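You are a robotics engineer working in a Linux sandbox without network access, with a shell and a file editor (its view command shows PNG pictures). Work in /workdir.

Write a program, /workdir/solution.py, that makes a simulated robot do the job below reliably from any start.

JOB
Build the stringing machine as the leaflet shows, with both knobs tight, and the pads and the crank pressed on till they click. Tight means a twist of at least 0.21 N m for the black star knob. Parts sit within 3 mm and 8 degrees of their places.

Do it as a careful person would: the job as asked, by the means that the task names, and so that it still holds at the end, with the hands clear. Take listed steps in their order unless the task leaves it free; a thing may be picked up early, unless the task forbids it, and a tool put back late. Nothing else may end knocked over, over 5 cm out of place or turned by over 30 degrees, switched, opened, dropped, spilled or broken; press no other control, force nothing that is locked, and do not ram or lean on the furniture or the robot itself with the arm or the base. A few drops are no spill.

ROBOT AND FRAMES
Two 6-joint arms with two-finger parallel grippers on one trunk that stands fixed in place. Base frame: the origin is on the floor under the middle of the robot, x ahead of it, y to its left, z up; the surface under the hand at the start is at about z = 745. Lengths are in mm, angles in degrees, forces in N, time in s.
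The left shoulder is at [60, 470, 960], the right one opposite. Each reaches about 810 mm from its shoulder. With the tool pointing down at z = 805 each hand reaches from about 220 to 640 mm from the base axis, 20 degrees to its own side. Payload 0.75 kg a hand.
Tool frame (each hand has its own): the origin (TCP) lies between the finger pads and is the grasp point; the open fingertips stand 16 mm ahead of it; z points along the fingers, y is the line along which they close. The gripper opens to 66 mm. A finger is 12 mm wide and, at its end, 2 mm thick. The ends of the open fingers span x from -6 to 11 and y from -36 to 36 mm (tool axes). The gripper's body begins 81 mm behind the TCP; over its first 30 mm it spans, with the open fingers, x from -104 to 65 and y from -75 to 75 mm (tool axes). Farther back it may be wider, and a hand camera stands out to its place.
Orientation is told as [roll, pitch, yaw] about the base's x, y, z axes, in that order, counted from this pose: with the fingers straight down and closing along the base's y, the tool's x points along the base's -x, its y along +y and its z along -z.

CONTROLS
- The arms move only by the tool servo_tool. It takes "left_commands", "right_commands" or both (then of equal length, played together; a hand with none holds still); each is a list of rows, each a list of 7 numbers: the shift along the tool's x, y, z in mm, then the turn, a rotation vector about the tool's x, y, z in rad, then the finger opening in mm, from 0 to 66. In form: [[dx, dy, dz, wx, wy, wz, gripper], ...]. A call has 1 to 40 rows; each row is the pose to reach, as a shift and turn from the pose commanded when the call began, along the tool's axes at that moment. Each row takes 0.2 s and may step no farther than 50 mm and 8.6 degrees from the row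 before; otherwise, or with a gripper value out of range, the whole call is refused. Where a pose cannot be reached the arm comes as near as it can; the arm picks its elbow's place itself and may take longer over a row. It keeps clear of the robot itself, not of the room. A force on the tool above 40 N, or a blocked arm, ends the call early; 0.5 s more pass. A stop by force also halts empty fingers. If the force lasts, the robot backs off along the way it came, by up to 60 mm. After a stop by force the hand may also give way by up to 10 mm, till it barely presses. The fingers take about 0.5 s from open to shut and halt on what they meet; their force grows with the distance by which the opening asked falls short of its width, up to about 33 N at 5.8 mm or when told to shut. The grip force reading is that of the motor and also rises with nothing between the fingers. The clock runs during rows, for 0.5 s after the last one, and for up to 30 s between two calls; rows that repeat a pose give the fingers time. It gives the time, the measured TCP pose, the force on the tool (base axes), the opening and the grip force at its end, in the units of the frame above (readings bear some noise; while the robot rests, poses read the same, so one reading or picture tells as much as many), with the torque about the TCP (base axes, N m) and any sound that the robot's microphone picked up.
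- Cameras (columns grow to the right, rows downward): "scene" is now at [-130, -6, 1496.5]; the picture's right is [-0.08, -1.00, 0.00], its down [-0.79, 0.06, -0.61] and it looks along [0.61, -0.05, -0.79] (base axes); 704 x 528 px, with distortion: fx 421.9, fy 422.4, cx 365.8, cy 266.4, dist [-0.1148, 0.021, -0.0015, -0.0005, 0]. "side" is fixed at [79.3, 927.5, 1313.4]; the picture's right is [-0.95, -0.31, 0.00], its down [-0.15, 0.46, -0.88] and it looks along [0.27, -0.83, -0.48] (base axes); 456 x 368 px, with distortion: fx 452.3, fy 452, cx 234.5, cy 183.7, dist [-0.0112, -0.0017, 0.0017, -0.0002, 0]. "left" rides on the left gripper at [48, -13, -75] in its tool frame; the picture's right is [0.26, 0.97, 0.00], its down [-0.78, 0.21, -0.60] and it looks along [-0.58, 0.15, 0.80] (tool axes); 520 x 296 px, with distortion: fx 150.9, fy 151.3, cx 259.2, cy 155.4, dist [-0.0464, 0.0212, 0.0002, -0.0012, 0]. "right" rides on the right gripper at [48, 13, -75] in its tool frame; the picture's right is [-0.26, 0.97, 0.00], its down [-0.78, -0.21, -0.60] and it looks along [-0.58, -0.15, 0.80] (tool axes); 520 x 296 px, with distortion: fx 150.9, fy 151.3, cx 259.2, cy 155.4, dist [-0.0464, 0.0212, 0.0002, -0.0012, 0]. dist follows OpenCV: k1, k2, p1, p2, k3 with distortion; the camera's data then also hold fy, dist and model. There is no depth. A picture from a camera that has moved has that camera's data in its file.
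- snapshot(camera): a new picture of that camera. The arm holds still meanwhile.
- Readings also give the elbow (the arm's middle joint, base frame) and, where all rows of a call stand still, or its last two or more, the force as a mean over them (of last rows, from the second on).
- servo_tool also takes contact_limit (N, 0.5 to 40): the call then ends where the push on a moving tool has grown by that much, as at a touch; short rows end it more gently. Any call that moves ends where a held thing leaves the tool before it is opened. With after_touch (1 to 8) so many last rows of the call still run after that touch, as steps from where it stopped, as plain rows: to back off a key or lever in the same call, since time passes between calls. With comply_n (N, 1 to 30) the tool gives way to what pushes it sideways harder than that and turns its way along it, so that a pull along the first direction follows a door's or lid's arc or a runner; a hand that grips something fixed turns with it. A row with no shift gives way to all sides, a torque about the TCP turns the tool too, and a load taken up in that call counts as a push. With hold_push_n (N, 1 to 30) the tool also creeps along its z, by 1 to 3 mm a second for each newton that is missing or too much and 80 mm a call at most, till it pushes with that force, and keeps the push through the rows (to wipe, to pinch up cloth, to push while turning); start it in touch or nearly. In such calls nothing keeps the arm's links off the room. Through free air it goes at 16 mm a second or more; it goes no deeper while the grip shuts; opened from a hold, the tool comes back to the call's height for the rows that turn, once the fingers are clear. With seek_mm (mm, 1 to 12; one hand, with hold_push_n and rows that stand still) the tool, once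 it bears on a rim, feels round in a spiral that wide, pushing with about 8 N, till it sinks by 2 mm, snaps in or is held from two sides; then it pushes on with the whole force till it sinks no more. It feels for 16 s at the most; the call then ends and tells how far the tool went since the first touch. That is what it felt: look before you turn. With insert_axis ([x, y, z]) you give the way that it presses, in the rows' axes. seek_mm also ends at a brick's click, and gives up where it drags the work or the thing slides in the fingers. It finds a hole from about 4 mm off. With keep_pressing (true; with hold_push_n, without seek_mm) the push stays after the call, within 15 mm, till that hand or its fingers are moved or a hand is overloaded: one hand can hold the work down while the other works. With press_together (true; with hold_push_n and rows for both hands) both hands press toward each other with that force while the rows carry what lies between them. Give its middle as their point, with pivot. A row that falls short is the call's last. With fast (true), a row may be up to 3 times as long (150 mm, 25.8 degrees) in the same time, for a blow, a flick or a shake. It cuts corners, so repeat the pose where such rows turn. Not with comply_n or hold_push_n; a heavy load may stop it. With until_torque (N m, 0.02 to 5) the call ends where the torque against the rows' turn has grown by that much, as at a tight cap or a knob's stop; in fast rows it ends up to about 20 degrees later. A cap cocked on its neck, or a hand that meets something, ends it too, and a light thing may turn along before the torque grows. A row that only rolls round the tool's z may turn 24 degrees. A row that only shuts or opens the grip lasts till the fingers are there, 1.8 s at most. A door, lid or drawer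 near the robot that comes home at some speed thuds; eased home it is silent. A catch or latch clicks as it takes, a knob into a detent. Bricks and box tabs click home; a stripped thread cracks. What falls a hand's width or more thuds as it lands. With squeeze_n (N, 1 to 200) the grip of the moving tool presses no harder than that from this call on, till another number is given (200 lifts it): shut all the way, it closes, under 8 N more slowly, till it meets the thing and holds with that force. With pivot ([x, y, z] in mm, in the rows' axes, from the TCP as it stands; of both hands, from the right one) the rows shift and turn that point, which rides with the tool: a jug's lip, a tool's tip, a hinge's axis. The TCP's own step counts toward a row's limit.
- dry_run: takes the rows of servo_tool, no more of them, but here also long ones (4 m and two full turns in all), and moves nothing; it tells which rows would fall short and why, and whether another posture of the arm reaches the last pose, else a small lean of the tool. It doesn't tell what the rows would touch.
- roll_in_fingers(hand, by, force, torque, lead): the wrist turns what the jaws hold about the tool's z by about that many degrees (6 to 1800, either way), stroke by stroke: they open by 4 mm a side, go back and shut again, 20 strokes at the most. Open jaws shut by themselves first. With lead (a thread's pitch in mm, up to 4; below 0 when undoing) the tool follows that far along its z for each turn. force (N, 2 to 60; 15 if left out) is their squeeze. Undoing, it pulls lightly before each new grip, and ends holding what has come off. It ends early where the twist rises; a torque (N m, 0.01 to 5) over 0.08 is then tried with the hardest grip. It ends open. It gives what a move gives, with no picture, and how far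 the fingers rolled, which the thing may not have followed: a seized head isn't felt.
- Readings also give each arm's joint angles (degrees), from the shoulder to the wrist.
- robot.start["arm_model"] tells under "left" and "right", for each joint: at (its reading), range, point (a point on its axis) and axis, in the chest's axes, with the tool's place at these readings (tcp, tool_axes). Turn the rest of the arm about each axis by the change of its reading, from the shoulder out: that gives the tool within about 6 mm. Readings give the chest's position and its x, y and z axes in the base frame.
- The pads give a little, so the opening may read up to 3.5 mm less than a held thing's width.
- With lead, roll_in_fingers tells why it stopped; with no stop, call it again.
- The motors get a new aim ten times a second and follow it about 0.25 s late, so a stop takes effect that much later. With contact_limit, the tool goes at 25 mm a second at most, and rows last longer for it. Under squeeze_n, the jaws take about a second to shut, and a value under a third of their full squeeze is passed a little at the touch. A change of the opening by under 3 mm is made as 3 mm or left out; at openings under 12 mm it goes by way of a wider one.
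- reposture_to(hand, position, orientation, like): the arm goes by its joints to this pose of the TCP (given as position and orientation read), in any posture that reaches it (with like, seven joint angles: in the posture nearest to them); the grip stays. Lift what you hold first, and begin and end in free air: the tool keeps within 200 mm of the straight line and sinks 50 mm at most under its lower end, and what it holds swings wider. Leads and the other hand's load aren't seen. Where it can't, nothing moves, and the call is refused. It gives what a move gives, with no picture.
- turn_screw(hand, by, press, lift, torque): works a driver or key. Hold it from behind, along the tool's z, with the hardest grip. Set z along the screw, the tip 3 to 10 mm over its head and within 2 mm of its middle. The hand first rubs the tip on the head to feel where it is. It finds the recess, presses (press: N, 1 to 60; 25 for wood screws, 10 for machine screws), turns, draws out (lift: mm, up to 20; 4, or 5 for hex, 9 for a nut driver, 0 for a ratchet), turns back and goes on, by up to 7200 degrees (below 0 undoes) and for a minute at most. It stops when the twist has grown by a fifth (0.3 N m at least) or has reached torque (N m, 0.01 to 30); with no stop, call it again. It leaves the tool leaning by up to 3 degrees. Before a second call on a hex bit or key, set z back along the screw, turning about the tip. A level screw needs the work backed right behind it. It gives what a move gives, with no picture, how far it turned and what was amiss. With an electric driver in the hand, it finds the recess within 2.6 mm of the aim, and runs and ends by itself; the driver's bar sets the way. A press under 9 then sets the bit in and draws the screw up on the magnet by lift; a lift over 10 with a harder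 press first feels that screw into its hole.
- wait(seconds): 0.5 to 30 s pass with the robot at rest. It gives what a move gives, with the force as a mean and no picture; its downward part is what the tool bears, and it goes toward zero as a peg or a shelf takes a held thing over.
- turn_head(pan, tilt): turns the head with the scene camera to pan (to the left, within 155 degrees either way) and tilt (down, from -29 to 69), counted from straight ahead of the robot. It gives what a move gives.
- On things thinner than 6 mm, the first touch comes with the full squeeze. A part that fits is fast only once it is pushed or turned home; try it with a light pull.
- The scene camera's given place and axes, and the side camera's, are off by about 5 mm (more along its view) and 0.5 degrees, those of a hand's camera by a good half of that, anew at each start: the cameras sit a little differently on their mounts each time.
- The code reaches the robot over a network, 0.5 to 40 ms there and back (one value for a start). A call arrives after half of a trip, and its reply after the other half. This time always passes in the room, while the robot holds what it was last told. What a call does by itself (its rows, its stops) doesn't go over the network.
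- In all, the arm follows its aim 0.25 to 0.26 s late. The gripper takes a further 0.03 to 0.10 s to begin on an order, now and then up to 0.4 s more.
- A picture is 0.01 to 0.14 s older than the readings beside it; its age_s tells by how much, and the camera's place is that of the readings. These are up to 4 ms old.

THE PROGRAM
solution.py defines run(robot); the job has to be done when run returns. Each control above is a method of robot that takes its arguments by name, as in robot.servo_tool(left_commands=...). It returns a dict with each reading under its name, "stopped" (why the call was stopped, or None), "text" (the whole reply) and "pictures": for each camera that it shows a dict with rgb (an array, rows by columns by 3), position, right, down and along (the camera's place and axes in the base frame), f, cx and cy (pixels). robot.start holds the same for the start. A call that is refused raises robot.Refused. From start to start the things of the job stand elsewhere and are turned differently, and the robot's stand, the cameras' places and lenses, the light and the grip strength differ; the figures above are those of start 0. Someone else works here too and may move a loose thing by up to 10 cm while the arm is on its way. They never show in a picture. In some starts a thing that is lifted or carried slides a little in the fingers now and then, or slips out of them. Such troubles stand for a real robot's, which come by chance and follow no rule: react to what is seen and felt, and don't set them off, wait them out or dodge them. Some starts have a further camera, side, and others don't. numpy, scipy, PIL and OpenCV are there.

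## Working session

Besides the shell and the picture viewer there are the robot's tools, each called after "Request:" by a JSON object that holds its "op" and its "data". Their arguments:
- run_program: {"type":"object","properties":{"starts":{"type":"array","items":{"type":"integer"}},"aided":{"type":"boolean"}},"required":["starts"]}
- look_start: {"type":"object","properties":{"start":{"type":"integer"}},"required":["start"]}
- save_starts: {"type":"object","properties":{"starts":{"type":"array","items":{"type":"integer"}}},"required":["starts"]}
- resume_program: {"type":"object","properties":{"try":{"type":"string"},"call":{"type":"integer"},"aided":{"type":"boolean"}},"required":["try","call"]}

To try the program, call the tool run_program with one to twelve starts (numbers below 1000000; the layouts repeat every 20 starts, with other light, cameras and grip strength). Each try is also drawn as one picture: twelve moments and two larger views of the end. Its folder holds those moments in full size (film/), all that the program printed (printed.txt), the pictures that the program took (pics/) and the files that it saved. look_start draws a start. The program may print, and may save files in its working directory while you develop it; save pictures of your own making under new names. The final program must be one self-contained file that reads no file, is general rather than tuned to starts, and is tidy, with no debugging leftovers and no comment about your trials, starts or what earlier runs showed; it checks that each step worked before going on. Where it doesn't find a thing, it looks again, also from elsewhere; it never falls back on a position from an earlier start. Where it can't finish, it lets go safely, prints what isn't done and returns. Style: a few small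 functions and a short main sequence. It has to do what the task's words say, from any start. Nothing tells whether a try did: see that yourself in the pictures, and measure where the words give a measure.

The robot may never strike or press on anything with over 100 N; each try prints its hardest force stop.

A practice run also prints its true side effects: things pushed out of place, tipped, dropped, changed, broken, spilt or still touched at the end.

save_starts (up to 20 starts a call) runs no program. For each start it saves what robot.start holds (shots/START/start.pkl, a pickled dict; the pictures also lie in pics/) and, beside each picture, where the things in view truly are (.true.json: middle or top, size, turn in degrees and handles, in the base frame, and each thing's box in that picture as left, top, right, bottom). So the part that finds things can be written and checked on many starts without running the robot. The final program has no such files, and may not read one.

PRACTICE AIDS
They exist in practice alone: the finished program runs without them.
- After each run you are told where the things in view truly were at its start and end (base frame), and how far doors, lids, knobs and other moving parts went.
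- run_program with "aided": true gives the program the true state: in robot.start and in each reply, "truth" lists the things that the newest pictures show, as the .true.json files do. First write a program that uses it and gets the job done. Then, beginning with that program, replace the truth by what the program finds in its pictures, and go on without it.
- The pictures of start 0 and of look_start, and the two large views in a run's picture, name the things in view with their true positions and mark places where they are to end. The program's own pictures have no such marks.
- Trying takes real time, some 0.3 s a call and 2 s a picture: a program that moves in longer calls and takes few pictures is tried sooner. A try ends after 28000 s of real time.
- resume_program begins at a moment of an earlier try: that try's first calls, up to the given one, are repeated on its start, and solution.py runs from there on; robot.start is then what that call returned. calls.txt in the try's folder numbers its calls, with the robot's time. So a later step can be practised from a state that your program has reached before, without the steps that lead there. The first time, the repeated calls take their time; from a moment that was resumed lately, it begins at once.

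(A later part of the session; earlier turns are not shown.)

```bash
cd /workdir && cat mk.sh && ./mk.sh && wc solution.py && python -c "import ast;ast.parse(open('solution.py').read())" && diff sol_062.py solution.py
```

```text
#!/bin/bash
# mk.sh extra.py : solution.py = src/*.py + extra
cat src/*.py > solution.py; [ -n "$1" ] && cat "$1" >> solution.py; python3 -c "import ast;ast.parse(open('solution.py').read())"
  2255  14016 111928 solution.py
508c508,509
< LEAFLET = Shape([np.array([[x, y, z] for x in (-170, 320) for y, z in ((165, 0), (265, 290), (400, 0))])], spacing=12)
---
> LEAFLET = Shape([np.array([[x, y, z] for x in (-212.5, 212.5) for y, z in ((0, 0), (151, 262), (170, 0))])], spacing=12)
> LEAFLET_ROOM = Shape([np.array([[x, y, z] for x in (-223, 223) for y, z in ((-20, 0), (140, 278), (200, 0))])], spacing=12)
780a782,792
> def find_leaflet(view, base):
>     """The room that the leaflet takes behind the base as a scene picture shows it, or None."""
>     tries = []
>     for x, y, turn in itertools.product(range(-200, 326, 25), (140, 175, 210, 245, 280), range(-24, 25, 8)):
>         card = Body(LEAFLET, base.pose @ flat(x, y, 0, turn * DEG), sureness([20, 20, 0.01], [0.001, 0.001, 5]))
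>         fit([view], [card], reaches=(7, 4, 2), still=True)
>         tries.append((np.divide(*agreement([view], [card])), card.pose))
>     share, place = max(tries, key=lambda t: t[0])
>     return Body(LEAFLET_ROOM, place) if share > 0.3 else None
> 
> 
1061c1073
<         """Finds the base and the boards and calibrates both arms. Gives the pictures taken."""
---
>         """Finds the base, the leaflet and the boards and calibrates both arms. Gives the pictures taken."""
1067c1079,1080
<             if self.base:
---
>             card = self.base and find_leaflet(view, self.base)
>             if card:
1070c1083
<             raise Setback("the machine's base is not to be seen")
---
>             raise Setback("the machine's base or its leaflet is not to be seen")
1086c1099
<         self.furniture = [Body(PLATE, pose(foot)), Body(LEAFLET, self.base.pose)]
---
>         self.furniture = [Body(PLATE, pose(foot)), card]
1090,1094c1103,1108
< def table_spots(world, deck=False, spacing=50):
<     """Spots over the boards, the table round them and, if asked, the machine's deck, where parts may lie."""
<     spots = carry(world.base.pose, [(x, y, 15) for x in range(-440, 580, spacing) for y in range(-270, 200, spacing)
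<                                     if x < -165 or x > 275 or y < (150 if deck else -70)])
<     return spots[spots[:, 0] > world.furniture[0].pose[0, 3] + 205]
---
> def table_spots(world, wide=False, spacing=50):
>     """Spots over the boards and the table round them where parts may lie; if wide, also over the deck and farther out."""
>     spots = carry(world.base.pose, [(x, y, 15) for x in range(-440, 580 + 50 * wide, spacing)
>                                     for y in range(-270, 200 + 100 * wide, spacing) if wide or x < -165 or x > 275 or y < -70])
>     along, behind, _ = carry(inverse(world.furniture[1].pose), spots).T
>     return spots[(spots[:, 0] > world.furniture[0].pose[0, 3] + 205) & ((abs(along) > 225) | (behind < -25))]
1137a1152,1156
>     def attitudes(self, rests, step=30):
>         """The axes that it can have when it lies in one of the given ways, with headings so many degrees apart."""
>         return [spin(Z * yaw * DEG) @ rest for rest in rests
>                 for yaw in np.arange(0, 360 / self.turns if abs(rest[2, 2]) > 0.9 else 360, step)]
> 
1146c1165,1166
<                                          *(grip_at((18, 38 * k, 4.6), (0.8, -0.6 * k, 0), 21.5, (3,), 40, BOTH) for k in BOTH)]),
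---
>                                          *(grip_at((18, 38 * k, 4.6), (0.8, -0.6 * k, 0), 21.5, (depth,), 70 - 10 * depth, BOTH)
>                                            for k in BOTH for depth in (3, 1.5, 0.5, -0.5))]),
1256,1258c1276,1277
<             period = 360 / kind.turns if abs(rest[2, 2]) > 0.9 else 360
<             yaws = np.arange(0, period, min(20, 330 / kind.shape.radius) if period > 15 else period)
<             poses = [laid(kind.shape, spin(Z * yaw * DEG) @ rest, floor - TABLE) for yaw in yaws for floor in floors]
---
>             attitudes = kind.attitudes([rest], min(20, 330 / kind.shape.radius))
>             poses = [laid(kind.shape, axes, floor - TABLE) for axes in attitudes for floor in floors]
1340,1343c1359,1362
<     """The part refitted, also turned by quarters about its thickest piece or slid along its length if that fits better."""
<     best, centre = refit(world, Part(part.kind, part.pose), views), pose(part.kind.core.mean(0))
<     changes = [centre @ pose(axes=spin(turn * 90 * DEG)) @ inverse(centre) for turn in (X, -X, Y, -Y, 2 * X, 2 * Y, Z / 3)
<                if len(part.kind.rests) > 1] + [pose(X * by) for by in (-30, -20, -10, 10, 20, 30) if part.shape is BAR]
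---
>     """The part refitted, also turned about its thickest piece or slid along its length if that fits better."""
>     kind, centre = part.kind, part.kind.core.mean(0)
>     best, rolls = refit(world, Part(kind, part.pose), views), len(kind.rests) > 1
>     quarters = [spin(turn * 90 * DEG) for turn in (X, -X, Y, -Y, 2 * X, 2 * Y, Z / 3)]
1346,1347c1365,1368
<         for change in changes:
<             best = max(best, refit(world, Part(part.kind, start.pose @ change), views), key=lambda p: p.merit)
---
>         turned = [start.pose[:3, :3] @ quarter for quarter in quarters] + kind.attitudes(kind.rests)
>         poses = [pose(carry(start.pose, centre), axes) @ pose(-centre) for axes in turned if rolls]
>         poses += [start.pose @ pose(X * by) for by in (-30, -20, -10, 10, 20, 30) if part.shape is BAR]
>         best = max([start] + [refit(world, Part(kind, at), views) for at in poses], key=lambda p: p.merit)
1477c1498
<     spots = table_spots(world, spacing=25)
---
>     spots, radius = table_spots(world, spacing=25), min(part.shape.radius, 55)
1480c1501
<     rim = level(circle(min(part.shape.radius, 90) + 12, sides=12), 0)
---
>     rim = level(circle(radius + 12, sides=12), 0)
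1483c1504
<     gaps = cKDTree(things[:, :2]).query(spots[:, :2])[0] - part.shape.radius
---
>     gaps = cKDTree(things[:, :2]).query(spots[:, :2])[0] - radius
1492c1513
<     """Stations where the part can be set down and taken anew."""
---
>     """Stations where the part can be set down and taken anew; a heavy one has none."""
1494,1499c1515,1519
<     for spot, rest in itertools.product(free_spots(world, part, near), kind.steady_rests):
<         period = 360 // kind.turns if abs(rest[2, 2]) > 0.9 else 360
<         for yaw in range(0, period, 30):
<             at = shifted(laid(kind.shape, spin(Z * yaw * DEG) @ rest, 0), spot)
<             if kind.shape.radius < 90 or world.room([Body(kind.shape, shifted(at, Z * 12))], [part], 10) > 9:
<                 stops.append(Station(world, part, at, 55, True, **options))
---
>     for spot, axes in itertools.product(free_spots(world, part, near), kind.attitudes(kind.steady_rests)):
>         at = shifted(laid(kind.shape, axes, 0), spot)
>         even = not np.ptp(world.ground(carry(at, kind.shape.points)))
>         if even and not kind.grips.load and world.room([Body(kind.shape, shifted(at, Z * 12))], [part], 10) > 9:
>             stops.append(Station(world, part, at, 55, True, **options))
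1934,1935c1954,1955
<     A part that sinks but a little is first set down well aside, to feel the height of the tip. One that is held
<     at a slant is hard to see in the fingers, so it has few tries. Gives the tool pose that has the part in its place.
---
>     A part that sinks but a little is first set down well aside, to feel the height of the tip. One that the camera
>     sees from the side is hard to aim, so it has few tries. Gives the tool pose that has the part in its place.
1938c1958
<     rings = 1 if abs(arm.in_hand[2, 2]) < 0.8 and not arm.load else 4
---
>     rings = 1 if (place() @ inverse(arm.in_hand))[2, 0] < -0.6 and not arm.load else 4
1953a1974
>     world.tried.append(tool)
```

```bash
cd /workdir && cat xh.py && cat dbg.py && cat src/l_build.py
```

```text
RESUME=('059_start201',1175)
def survey(w):
    steps=G['steps'];load_state(w,steps,'/workdir/runs/059_start201/state_889.pkl')
    for a in w.arms: a.lose_track()
    w.loose=[p for p in w.loose if p.kind.name!='pad']
def build(w,steps):
    for step in [s for s in steps if s.kind.name=='pad'][3:]:
        w.tried=[];step.done=persist(w,advance,step)

# ======== development harness (not part of the final program)
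import pickle,time,builtins,traceback,resource
np.set_printoptions(precision=1,suppress=True,linewidth=200)
RESUME=None
TR=open('trace.txt','w');VIEWS=[];D=[1,1,1,57.3,57.3,57.3];G={}
NAMES={'white bearing ring':'ring','turntable bar':'bar','yellow lock pin':'pin','black tower':'tower','support fork':'fork','toothed wheel':'wheel','green string drum':'drum','black star knob':'knob','red side pad':'pad','winding crank':'crank'}
class Spy:
    def __init__(s,r): s.r=r;s.start=r.start;s.Refused=r.Refused;s.n=RESUME[1] if RESUME else 0;s.t=0;s.truth=[];s.np=0
    def __getattr__(s,n):
        f=getattr(s.r,n)
        def g(**k):
            s.n+=1
            try: rep=f(**k)
            except s.Refused as e: s.n-=1;tr('REFUSED',n,e);raise
            s.t=rep.get('t',s.t);s.truth=rep.get('truth',s.truth) if n=='snapshot' else s.truth
            ex=[l.replace('the commanded pose is now the measured one','').replace('tool went since the first touch','').replace('it sank and bears again, or is held from two sides','sank').replace('stopped in row','stop')[:130] for l in rep['text'].split('\n') if not l.startswith(('t:','left','right','chest','head','stops so far'))]
            if ex and n!='snapshot': tr('   >',*ex)
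            return rep
        return g
def tr(*a): builtins.print('%d/%.0f'%(G['r'].n,G['r'].t),*a,file=TR,flush=True)
def print(*a): builtins.print(G['r'].n,*a);tr('PRINT',*a)
def lean(t): return int(np.degrees(np.arccos(np.clip(-t[2,2],-1,1))))
def truth(name,near):
    w=G['w'];off=w.furniture[0].pose[:3,3]*[1,1,0];ts=[t for t in G['r'].truth if NAMES.get(t['name'])==name]
    if not ts: return ''
    t=min(ts,key=lambda t:np.linalg.norm(t['centre']+off-near));return 'T%s y%.0f t%.0f'%(t['centre']+off-near,t['yaw'],t['tilt'])
def wrap(owner,name,after):
    f=globals()[name] if owner is None else getattr(owner,name)
    def g(*a,**k):
        pre=after.pre(*a) if hasattr(after,'pre') else None
        r=f(*a,**k);after(r,*a,**({'pre':pre} if hasattr(after,'pre') else {}));return r
    globals().__setitem__(name,g) if owner is None else setattr(owner,name,g)
def barturn(w): b=G['steps'][1].part;return wrapped(yaw_of(inverse(w.base.pose)@b.pose),np.pi)/DEG if b else 0
def F(a): return 'F%s'%np.array(a.reading('contact_force'))
def snapshot_world(w): return dict(loose=[(p.kind.name,p.pose,p.merit,p.even,p.inspected) for p in w.loose],built=[(p.kind.name,p.pose) for p in w.built],held=[(a.held.kind.name,a.in_hand) if a.held else None for a in w.arms])
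class Lite:
    def __init__(s,v): s.v=v
    def freeze(s):
        if s.v is not None: v=s.v;s.d=dict(pose=v.pose,tool=v.tool,gap=v.gap,joints=v.joints,told=v.told);s.v=None
def _look(v,a):
    VIEWS.append((G['r'].n,a.name,Lite(v),snapshot_world(G['w'])))
    if G['w'].furniture:
        for e in VIEWS[:-4]: e[2].freeze()
wrap(Arm,'look',_look)
CALLS=[]
def _play(r,a,*x):
    for b in (a,a.other): CALLS.append((G['r'].n,b.side,b is a,b.adrift,b.load,b.aim,b.joints,np.r_[b.reading('contact_force'),b.reading('ft_torque')],b.reading('joint angles')))
wrap(Arm,'play',_play)
wrap(None,'merit',lambda r,*a:(G.__setitem__('m',r),G.setdefault('ms',[]).append(r)))
wrap(None,'take',lambda r,w,a,s,i:tr('take',s.part.kind.name,a.name,r,'merit %.2f lean %d open %d gap %.1f'%(G['m'],lean(s.tools[i[1:]]),s.openings[i],a.gap),s.part.middle()))
wrap(None,'inspect',lambda r,w,p:tr('inspect',p.kind.name,'%.2f'%p.merit,p.even,p.middle(),p.pose[:3,2],truth(p.kind.name,p.middle())))
def _sight(r,w,a,pre): at=r@a.tool()@a.in_hand;g=gap_between(at,r@a.tool()@a.as_taken)*D;G['sight']='moved %s/%.0f %s bar %.1f'%(g[:3],np.linalg.norm(g[3:]),truth(a.held.kind.name,carry(at,a.held.shape.middle)),yaw_of(inverse(w.base.pose)@w.built[1].pose)/DEG if 0 else barturn(w));VIEWS[-1][3].update(snapshot_world(w))
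_sight.pre=lambda *a:0
wrap(None,'sight',_sight)
def _peck(r,a,t,ab,lv,f): tr('  peck' if f else '  feel',G.pop('sight',''),'lean',lean(t),'set',G.pop('set',''),'end',gap_between(a.tool(),t)[:2],'lv %.0f'%lv,r if r is None else '%.1f'%(r-lv))
wrap(None,'peck',_peck)
wrap(Arm,'settle',lambda r,a,t,w=0:G.update(set=gap_between(a.tool(),t)[:2]))
wrap(Arm,'settle',lambda r,a,t,w=0:r or tr('  settle failed',gap_between(a.tool(),t)*D))
wrap(None,'lower',lambda r,a,t,s:tr(' lower',r,gap_between(a.tool(),t)*D,F(a)))
wrap(None,'press',lambda r,a,l:tr(' press',r,F(a)))
wrap(Arm,'bear_down',lambda r,a,f:tr('  bear',a.name,f,F(a)) if f>5 or a.clicked or a.reading('contact_force')[2]>24 else None)
wrap(None,'put',lambda r,w,a,at:tr('put',G.pop('sight',''),at[:3,3],at[:3,2]))
def _gauge(r,w,s,pre): tr('gauge',s.kind.name,'%.1f'%r,gap_between(inverse(s.seat(w))@s.part.pose,np.eye(4))*D,'m %.2f'%max(G['ms'][pre:]),truth(s.kind.name,s.part.middle()));VIEWS[-1][3].update(snapshot_world(w));VIEWS[-2][3].update(snapshot_world(w))
_gauge.pre=lambda *a:len(G.get('ms',[]))
wrap(None,'gauge',_gauge)
wrap(None,'tighten',lambda r,a,s,h:tr(' tighten',r,'h %.1f'%h,'M %.2f'%a.reading('ft_torque')[2],'gap',a.gap,'angle %.0f'%s.angle(a.tool())))
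wrap(None,'plan_strokes',lambda r,*a:tr('strokes',r.span,lean(r.grip)))
wrap(None,'straighten',lambda r,*a:r or tr('straightened'))
def _found(r,w,v,s,f,pre): tr('found',len(v),'views',[(p.kind.name,*p.middle().round().astype(int).tolist(),round(float(p.merit),2)) for p in w.loose if p not in pre],'missing',[k.name for k in w.missing()])
_found.pre=lambda w,*a:list(w.loose)
wrap(None,'find_parts',_found)
def save_state(w,steps):
    d=dict(base=w.base.pose,boards=[b.pose for b in w.boards],fur=[b.pose for b in w.furniture],last=w.last_seen,arms=[{k:getattr(a,k) for k in ('errors','picture_offset','aim','trim','way','opening','adrift')} for a in w.arms],
           steps=[(s.fast,s.done,(s.part.pose,s.part.guess) if s.part else None) for s in steps],**snapshot_world(w))
    pickle.dump(d,open('state_%d.pkl'%G['r'].n,'wb'))
def load_state(w,steps,fn):
    d=pickle.load(open(fn,'rb'));w.base=Body(BASE,d['base']);w.boards=[Body(BOARDS[s],p) for s,p in zip((1,-1),d['boards'])];w.furniture=[Body(s,p) for s,p in zip((PLATE,LEAFLET_ROOM),d['fur'])];w.last_seen=d['last']
    for a,e in zip(w.arms,d['arms']): a.__dict__.update(e)
    for n,p,m,e,i in d['loose']: q=Part(KINDS[n],p);q.merit,q.even,q.inspected=m,e,i;w.loose.append(q)
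    for s,(f,dn,p) in zip(steps,d['steps']):
        s.fast,s.done=f,dn
        if p: s.hold(w,Part(s.kind,p[0]),inverse(s.at)@p[1]);s.part.pose=p[0]
_persist,_leaflet,_World,_survey,_run=persist,leaflet,World,survey,run
def persist(w,action,*a,**k):
    if action is advance:
        if a[0].done: return True
        save_state(w,G['steps']);tr('=====',a[0].kind.name)
    return _persist(w,action,*a,**k)
def leaflet(): G['steps']=_leaflet();return G['steps']
def World(r): G['w']=_World(r);return G['w']
def survey(w):
    if RESUME: load_state(w,G['steps'],'/workdir/runs/%s/state_%d.pkl'%RESUME)
    else: _survey(w)
def run(robot):
    r=G['r']=Spy(robot);t0=time.time()
    if RESUME: r.start=dict(r.start,pictures={h:{'position':[0,0,0]} for h in ('left','right')})
    try: _run(r)
    except Exception: tr(traceback.format_exc());raise
    finally:
        w=G['w'];pickle.dump(dict(base=w.base and w.base.pose,boards=[b.pose for b in w.boards],fur=[b.pose for b in w.furniture],calls=CALLS,errors=[a.errors for a in w.arms],views=[v.freeze() or dict(n=n,hand=h,**v.d,**s) for n,h,v,s in VIEWS]),open('views.pkl','wb'))
        builtins.print('calls',r.n,'robot %.0f s'%r.t,'real %.0f s'%(time.time()-t0),'MB',resource.getrusage(resource.RUSAGE_SELF).ru_maxrss//1024)
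def _cb(r,w,pre): tr('check_base moved %.1f'%abs(carry(w.base.pose-pre,BASE.corners)).max(),[int(np.degrees(np.arccos(-unit(w.base.pose[:3,3]-e[2].v.pose[:3,3])[2]))) for e in VIEWS[-2:] if e[2].v is not None])
_cb.pre=lambda w:w.base.pose.copy()
wrap(_World,'check_base',_cb)


# ---------------------------------------------------------------- building

DRIFT = -0.7 * Y  # how the left hand strays as it comes down and bears; the right one strays the other way
LOADED_DRIFT = 0.6 * X - 0.4 * Y  # how much more either hand strays with the bar in it
BY_THE_BEAM = Grips(BAR, grip_at((110, 0, 7), Y, 48, (4,), 0, BOTH))
BY_THE_TAIL = Grips(FORK, grip_at((-29, 0, 4.6), Y, 28, (4,)))
BY_A_PIN = Grips(FORK, (grip for x, y in FORK_PINS for grip in grip_at((x, y, 18), unit(Y * x - X * y), 7.4, (4,), 0, BOTH)))


def helping(world, step):
    """The arm that holds the bar down during a step, its pose for that if it has one, and its hand there."""
    side = step.side(world)
    arm = world.arms[int(side > 0)]
    tool = holding_pose(world, arm, step.seat(world)[:3, 3]) if side else None
    return arm, tool, [] if tool is None else hand_at(tool, 0)


def peck(arm, tool, above, level, firmly):
    """From a height above the tool pose, lowers the held part onto or past a level. Gives the height reached, or None."""
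    if not arm.settle(shifted(tool, Z * above), 0.7 if firmly else 1.5):
        return None
    arm.slide_to(shifted(tool, Z * (level - 7)), 0.15)
    if firmly and level - 3.5 <= arm.above(tool) < level + 0.5:
        arm.slide_to(shifted(tool, Z * (level - 11)), 0.15)
    return arm.above(tool)


def enter(world, arm, step, place):
    """Lowers the held part at its measured place, and then at spots round that, till it sinks past the first entry.

    A part that sinks but a little is first set down well aside, to feel the height of the tip. One that the camera
    sees from the side is hard to aim, so it has few tries. Gives the tool pose that has the part in its place.
    """
    top, touches, drift = step.entries[0], [], DRIFT * arm.side + LOADED_DRIFT * (arm.load > 0)
    rings = 1 if (place() @ inverse(arm.in_hand))[2, 0] < -0.6 and not arm.load else 4
    offsets = [spin(Z * (ring * 60 + turn) * arm.side * DEG) @ X * (1.3 + 0.4 * ring) * (turn > 0) - drift
               for ring in range(rings) for turn in (0, 120, 240, 360)]
    for offset in [None] * (top < 15) + offsets:
        tool = hover(world, arm, place, top + 12)
        level = max(touches) - tool[2, 3] if touches else top - max((tool @ (arm.as_taken - arm.in_hand))[2, 3], 0)
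        aim = shifted(tool, world.base.pose[:3, 0] * 6.5 if offset is None else offset)
        height = peck(arm, aim, max(level, top) + 8, level, offset is not None)
        if height is not None:
            if offset is not None and height < level - 3.5:
                return shifted(aim, Z * (level - top) * bool(touches))
            touches.append(arm.tool()[2, 3])
            if arm.overtaxed(arm.tool()):
                arm.draw_in()
            else:
                arm.slide_to(shifted(arm.tool(), Z * (top + 22 - height)), 0.25)
    world.tried.append(tool)
    raise Setback(f"the {step.kind.name} doesn't go on")


def lower(arm, tool, step):
    """Lowers the held part past the step's further entries, feeling for the way where it catches.

    Tells if it may be let go; a heavy part slides down the rest of the way by itself.
    """
    for entry in step.entries[1:]:
        if arm.above(tool) > entry - 3:
            arm.slide_to(shifted(tool, Z * (entry - 7)), 0.15)
        if arm.above(tool) > entry - 3:
            arm.seek(6)
            if arm.above(tool) > entry - 3:
                return False
            tool = pose(np.r_[arm.tool()[:2, 3], tool[2, 3]], tool[:3, :3])
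    if not step.screws and arm.above(tool) > 2:
        arm.slide_to(shifted(tool, -Z), 0.18)
    return step.screws or arm.above(tool) < (step.entries[0] - 5 if arm.load else 8)


def press(arm, limit):
    """Pushes down harder and harder till something clicks, and takes the push off again."""
    start = arm.aim
    while not arm.clicked and arm.reading("contact_force")[2] < limit and abs(arm.aim - start).max() < 8 * DEG:
        if not arm.bear_down(3):
            break
    arm.follow([arm.joints], 0.2)


def set_on(world, arm, step, like):
    """Brings the held part down on its place as far as it goes; like is its pose there.

    A disc that catches swings round in the fingers, so it has one try for each grip.
    """
    for _ in range(1 if step.kind.disc else 3):
        tool = enter(world, arm, step, lambda: step.mouth(world) @ like)
        aside = (step.seat(world) - step.mouth(world))[:3, 3] * (1 - Z)
        if np.linalg.norm(aside) > 0.5:
            arm.slide_to(shifted(arm.tool(), aside), 0.15)
        if lower(arm, shifted(tool, aside), step) or not draw_out(arm, step.entries[0] + 22 - arm.above(tool)):
            if step.clicks:
                press(arm, 30)
            return
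    raise Setback(f"the {step.kind.name} doesn't go down")


def mount(world, step):
    """Fetches a part and sets it in the step's place. One that slips out right over it is looked for there."""
    helper, holding, beside = helping(world, step)
    side, seat, rise = step.side(world), step.seat(world), step.entries[0] + 22
    swings = range(-30, 31, 10) if step.kind.name == "bar" else (0,)
    arm, at = fetch(world, step.kind, side, lambda part: Station(world, part, seat, rise, False, side, beside, swings=swings),
                    lambda: hold_down(world, helper, holding))
    part, like, arm.clicked = arm.held, inverse(seat) @ at, False
    try:
        set_on(world, arm, step, like)
    except Setback:
        if arm.held or np.linalg.norm((arm.tool() @ arm.in_hand - seat)[:2, 3]) > 15:
            raise
    let_go(world, arm, rise)
    step.hold(world, part, flat(0, 0, 0, wrapped(yaw_of(like), 2 * np.pi / step.kind.turns)))
    step.fast = arm.clicked if step.clicks else not step.screws
    let_up(world)


def look_beside(world, step, views):
    """Counts a pad as a loose one again if the views show it on its fork beside the pin."""
    starts = [step.parent(world).pose @ flat(*step.at[:3, 3] * [share, share, 1]) for share in (0.82, 0.7, 0.58)]
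    part = max((refit(world, Part(step.kind, start), views) for start in starts), key=lambda part: part.merit)
    if part.merit > 0.42 and has_room(world, part):
        world.loose.append(part)


def gauge(world, step):
    """Looks at the step's place and gives the part's height over its seat; raises Setback if it isn't there."""
    part = step.part
    views = world.look_round(part)
    world.measure(views, [part])
    world.built.remove(part)
    tries, turns = [], {"knob": (0, 20, 40), "bar": range(-36, 37, 3), "fork": range(-6, 7, 3)}.get(step.kind.name, (0,))
    for height, turn in itertools.product((0, 3.5, 7.5, *step.entries), turns):
        trial = Part(step.kind, step.seat(world) @ flat(0, 0, height, turn * DEG))
        trial.sure = sureness([0.7, 0.7, 3], [1, 1, max(step.play, 2)])
        fit(views, [trial], world.things(), (3, 2, 1.5), still=True)
        tries.append((merit(world, trial, views) - height / 400, trial.pose))
    share, seen = max(tries, key=lambda t: t[0])
    world.last_seen, found = part.middle(), inverse(step.seat(world)) @ seen
    if share < 0.25:
        if step.done:
            world.built.append(part)
        else:
            step.part = None
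            if step.kind.name == "pad":
                look_beside(world, step, views)
        raise Setback(f"the {step.kind.name} isn't seen in its place")
    step.hold(world, part, flat(0, 0, found[2, 3] * (found[2, 3] > step.low), yaw_of(found)))
    world.measure(views)
    return found[2, 3]


def push_home(world, step):
    """Presses the part down with the shut fingertips."""
    part, side = step.part, step.side(world)
    helper, holding, beside = helping(world, step)
    spot = carry(part.pose, [8 * (step.kind.name == "crank"), 0, part.shape.hulls[0][:, 2].max()])
    arm = helper.other if side else world.nearer_arm(spot)
    tool = poke_at(world, arm, spot, beside)[1]
    if tool is None:
        raise Setback(f"no hand can press the {step.kind.name}")
    hold_down(world, helper, holding)
    world.tried.append(tool)
    arm.clicked = False
    touch(world, arm, tool, exactly=True)
    press(arm, 33 if step.clicks else 16)
    arm.slide_to(drawn_back(arm.tool(), 35))
    step.fast |= arm.clicked
    let_up(world)


def tighten(arm, strokes, height):
    """Turns on in small steps from where the knob began to resist. Tells if the twist rose enough."""
    start, gap = strokes.angle(arm.tool()), arm.gap
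    for angle in np.arange(start, start + strokes.SPARE, 1.5):
        step = arm.joints_to(strokes.tool(angle + 1.5, height)) - arm.joints_to(strokes.tool(angle, height))
        arm.send([arm.aim + step] * 2)
        twist = arm.reading("ft_torque")[2]
        if (twist > TIGHT and angle > start + 4) or (twist > 0.45 and arm.gap > gap + 1.2):
            return True
    return False


def screw_down(world, step, height):
    """Turns the knob down stroke by stroke till it is tight."""
    helper, holding, beside = helping(world, step)
    arm, knob = helper.other, step.part
    strokes = plan_strokes(world, arm, knob, step.seat(world), beside)
    hold_down(world, helper, holding)
    arm.opening = strokes.OPENING
    world.travel(arm, arm.joints_to(strokes.tool(0, 45)))
    strokes.seat = shifted(strokes.seat, (world.correction(arm) @ step.seat(world) - strokes.seat)[:3, 3])
    arm.slide_to(strokes.tool(0, height))
    for _ in range(int((height / PITCH + 2) * 360 / strokes.span)):
        arm.settle(strokes.tool(0, height), 1.5)
        arm.fingers_to(0)
        if not 22 < arm.gap < 35:
            raise Setback("the fingers missed the knob")
        turned = arm.send(arm.aims_for(arm.joints_to(strokes.arc(0, strokes.span, height - 1.5)[1:])), until_torque=0.25)
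        step.fast = not turned and tighten(arm, strokes, height)
        angle = strokes.angle(arm.tool())
        height = max(height - PITCH * angle / 360, 0)
        arm.fingers_to(strokes.OPENING)
        if step.fast:
            break
        if arm.adrift:
            arm.jump_to(arm.joints)
        arm.follow(arm.joints_to(strokes.arc(angle, 0, height + 1)), 1.3)
    arm.slide_to(shifted(arm.tool(), Z * 35))
    let_up(world)


def free_hands(world):
    for arm in world.arms:
        if arm.held and world.room(world.moving_with(arm, arm.tool()), (), 4) < 4 and not draw_out(arm, 50):
            leave(world, arm, arm.tool() @ arm.in_hand)
        if not (arm.held or arm.pressing) and world.room(hand_at(arm.tool(), arm.gap), world.boards, 15) < 15 or arm.tool()[2, 3] < 810:
            arm.fingers_to(arm.opening if arm.held else min(max(arm.opening, arm.gap + 9), OPEN))
            arm.slide_to(backed_off(arm.tool(), 45))
    let_up(world)
    for arm in world.arms:
        if arm.held:
            put_aside(world, arm)


def withdraw(world):
    if world.furniture:
        free_hands(world)
    for arm in world.arms:
        world.park(arm)
    return True


def persist(world, action, *arguments, tries=14):
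    """Repeats an action, recovering from each setback, till it tells that it has worked."""
    troubled = False
    for _ in range(tries):
        try:
            if troubled and world.furniture:
                free_hands(world)
                world.check_base()
                search_for_missing(world)
            troubled = False
            if action(world, *arguments):
                return True
        except (Setback, world.robot.Refused) as trouble:
            print(f"trying again: {trouble}")
            troubled = True
    return False


def prepare(world, step):
    """Straightens the part that the step will lock, or looks where the clamped fork has its pins."""
    if step.kind.name == "pin":
        persist(world, straighten, step.locks, 0.5, [step.locks], BY_THE_BEAM, tries=4)
    elif step.kind.name == "knob":
        persist(world, straighten, step.locks, 1.3, [step.locks], BY_A_PIN, tries=3)
    elif step.kind.name == "pad":
        step.on.play = 0.7
        gauge(world, step.on)


def advance(world, step):
    """Does what a step still needs. True once the part is seen in its place and is fast."""
    if step.part is None:
        prepare(world, step)
        mount(world, step)
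    height = gauge(world, step)
    if step.fast and height < step.low:
        return True
    if step.screws and height < 11:
        screw_down(world, step, height)
    elif step.kind.name in ("pin", "pad", "crank") and height < step.entries[0] - 3:
        push_home(world, step)
    else:
        step.take_back(world)
    return False


def straighten(world, step, within, handles, grips):
    """Takes the play out of a part's heading by closing the fingers round one of the handles, which turn with it."""
    gauge(world, step)
    askew = yaw_of(inverse(step.seat(world)) @ step.part.pose)
    if abs(askew) < within * DEG:
        return True
    turns = [step.part.pose @ flat(0, 0, 0, -askew * share) @ inverse(step.part.pose) for share in (0, 0.5, 1)]
    ways = [[Station(world, handle.part, turn @ handle.part.pose, 40, True, grips=grips) for turn in turns] for handle in handles]
    first, middle, last = min(ways, key=lambda stations: stations[0].costs.min())
    index, width = first.best(middle, last), grips.widths[0]
    arm, tool, straight = world.arms[index[0]], first.tools[index[1:]], last.tools[index[1:]]
    arm.opening = width + 18
    world.travel(arm, arm.joints_to(shifted(tool, Z * 40)))
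    as_read = world.correction(arm)
    arm.slide_to(as_read @ tool, 0.25)
    arm.slide_to(as_read @ straight, 0.1)
    arm.settle(as_read @ straight, 0.7)
    for opening in (width + 8, width + 4, width, width + 18):
        arm.fingers_to(opening)
    arm.slide_to(shifted(arm.tool(), Z * 40))
    return False


def survey(world):
    views = world.get_bearings()
    world.last_seen = world.base.pose[:3, 3]
    search(world, table_spots(world), views, FLOORS[:2])
    search_for_missing(world)


def build(world, steps):
    for step in steps:
        world.tried = []
        step.done = persist(world, advance, step)
        if not (step.done or step.clicks and step.part):
            return
    bar, pin, forks = steps[1], steps[2], [step for step in steps if step.kind.name == "fork"]
    if not persist(world, straighten, bar, 0.5, forks, BY_THE_TAIL, tries=6):
        bar.done = persist(world, straighten, bar, 0.9, forks, BY_THE_TAIL, tries=3)
    pin.done = False
    pin.done = persist(world, advance, pin)


def run(robot):
    world, steps = World(robot), leaflet()
    try:
        survey(world)
        build(world, steps)
    except (Setback, robot.Refused) as trouble:
        print(f"giving up: {trouble}")
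    persist(world, withdraw, tries=3)
    undone = [step.kind.name for step in steps if not step.done]
    print(f"not done: {', '.join(undone)}" if undone else "the stringing machine is built")
```

```bash
cd /workdir && cp solution.py sol_065.py && python -m pyflakes solution.py 2>/dev/null; grep -n -i -E "debug|start [0-9]|trial run|TODO|open\(|pickle|truth" solution.py; md5sum solution.py
```

```text
44e0eb49f72d06c312df4a592a1d1e45  solution.py
```

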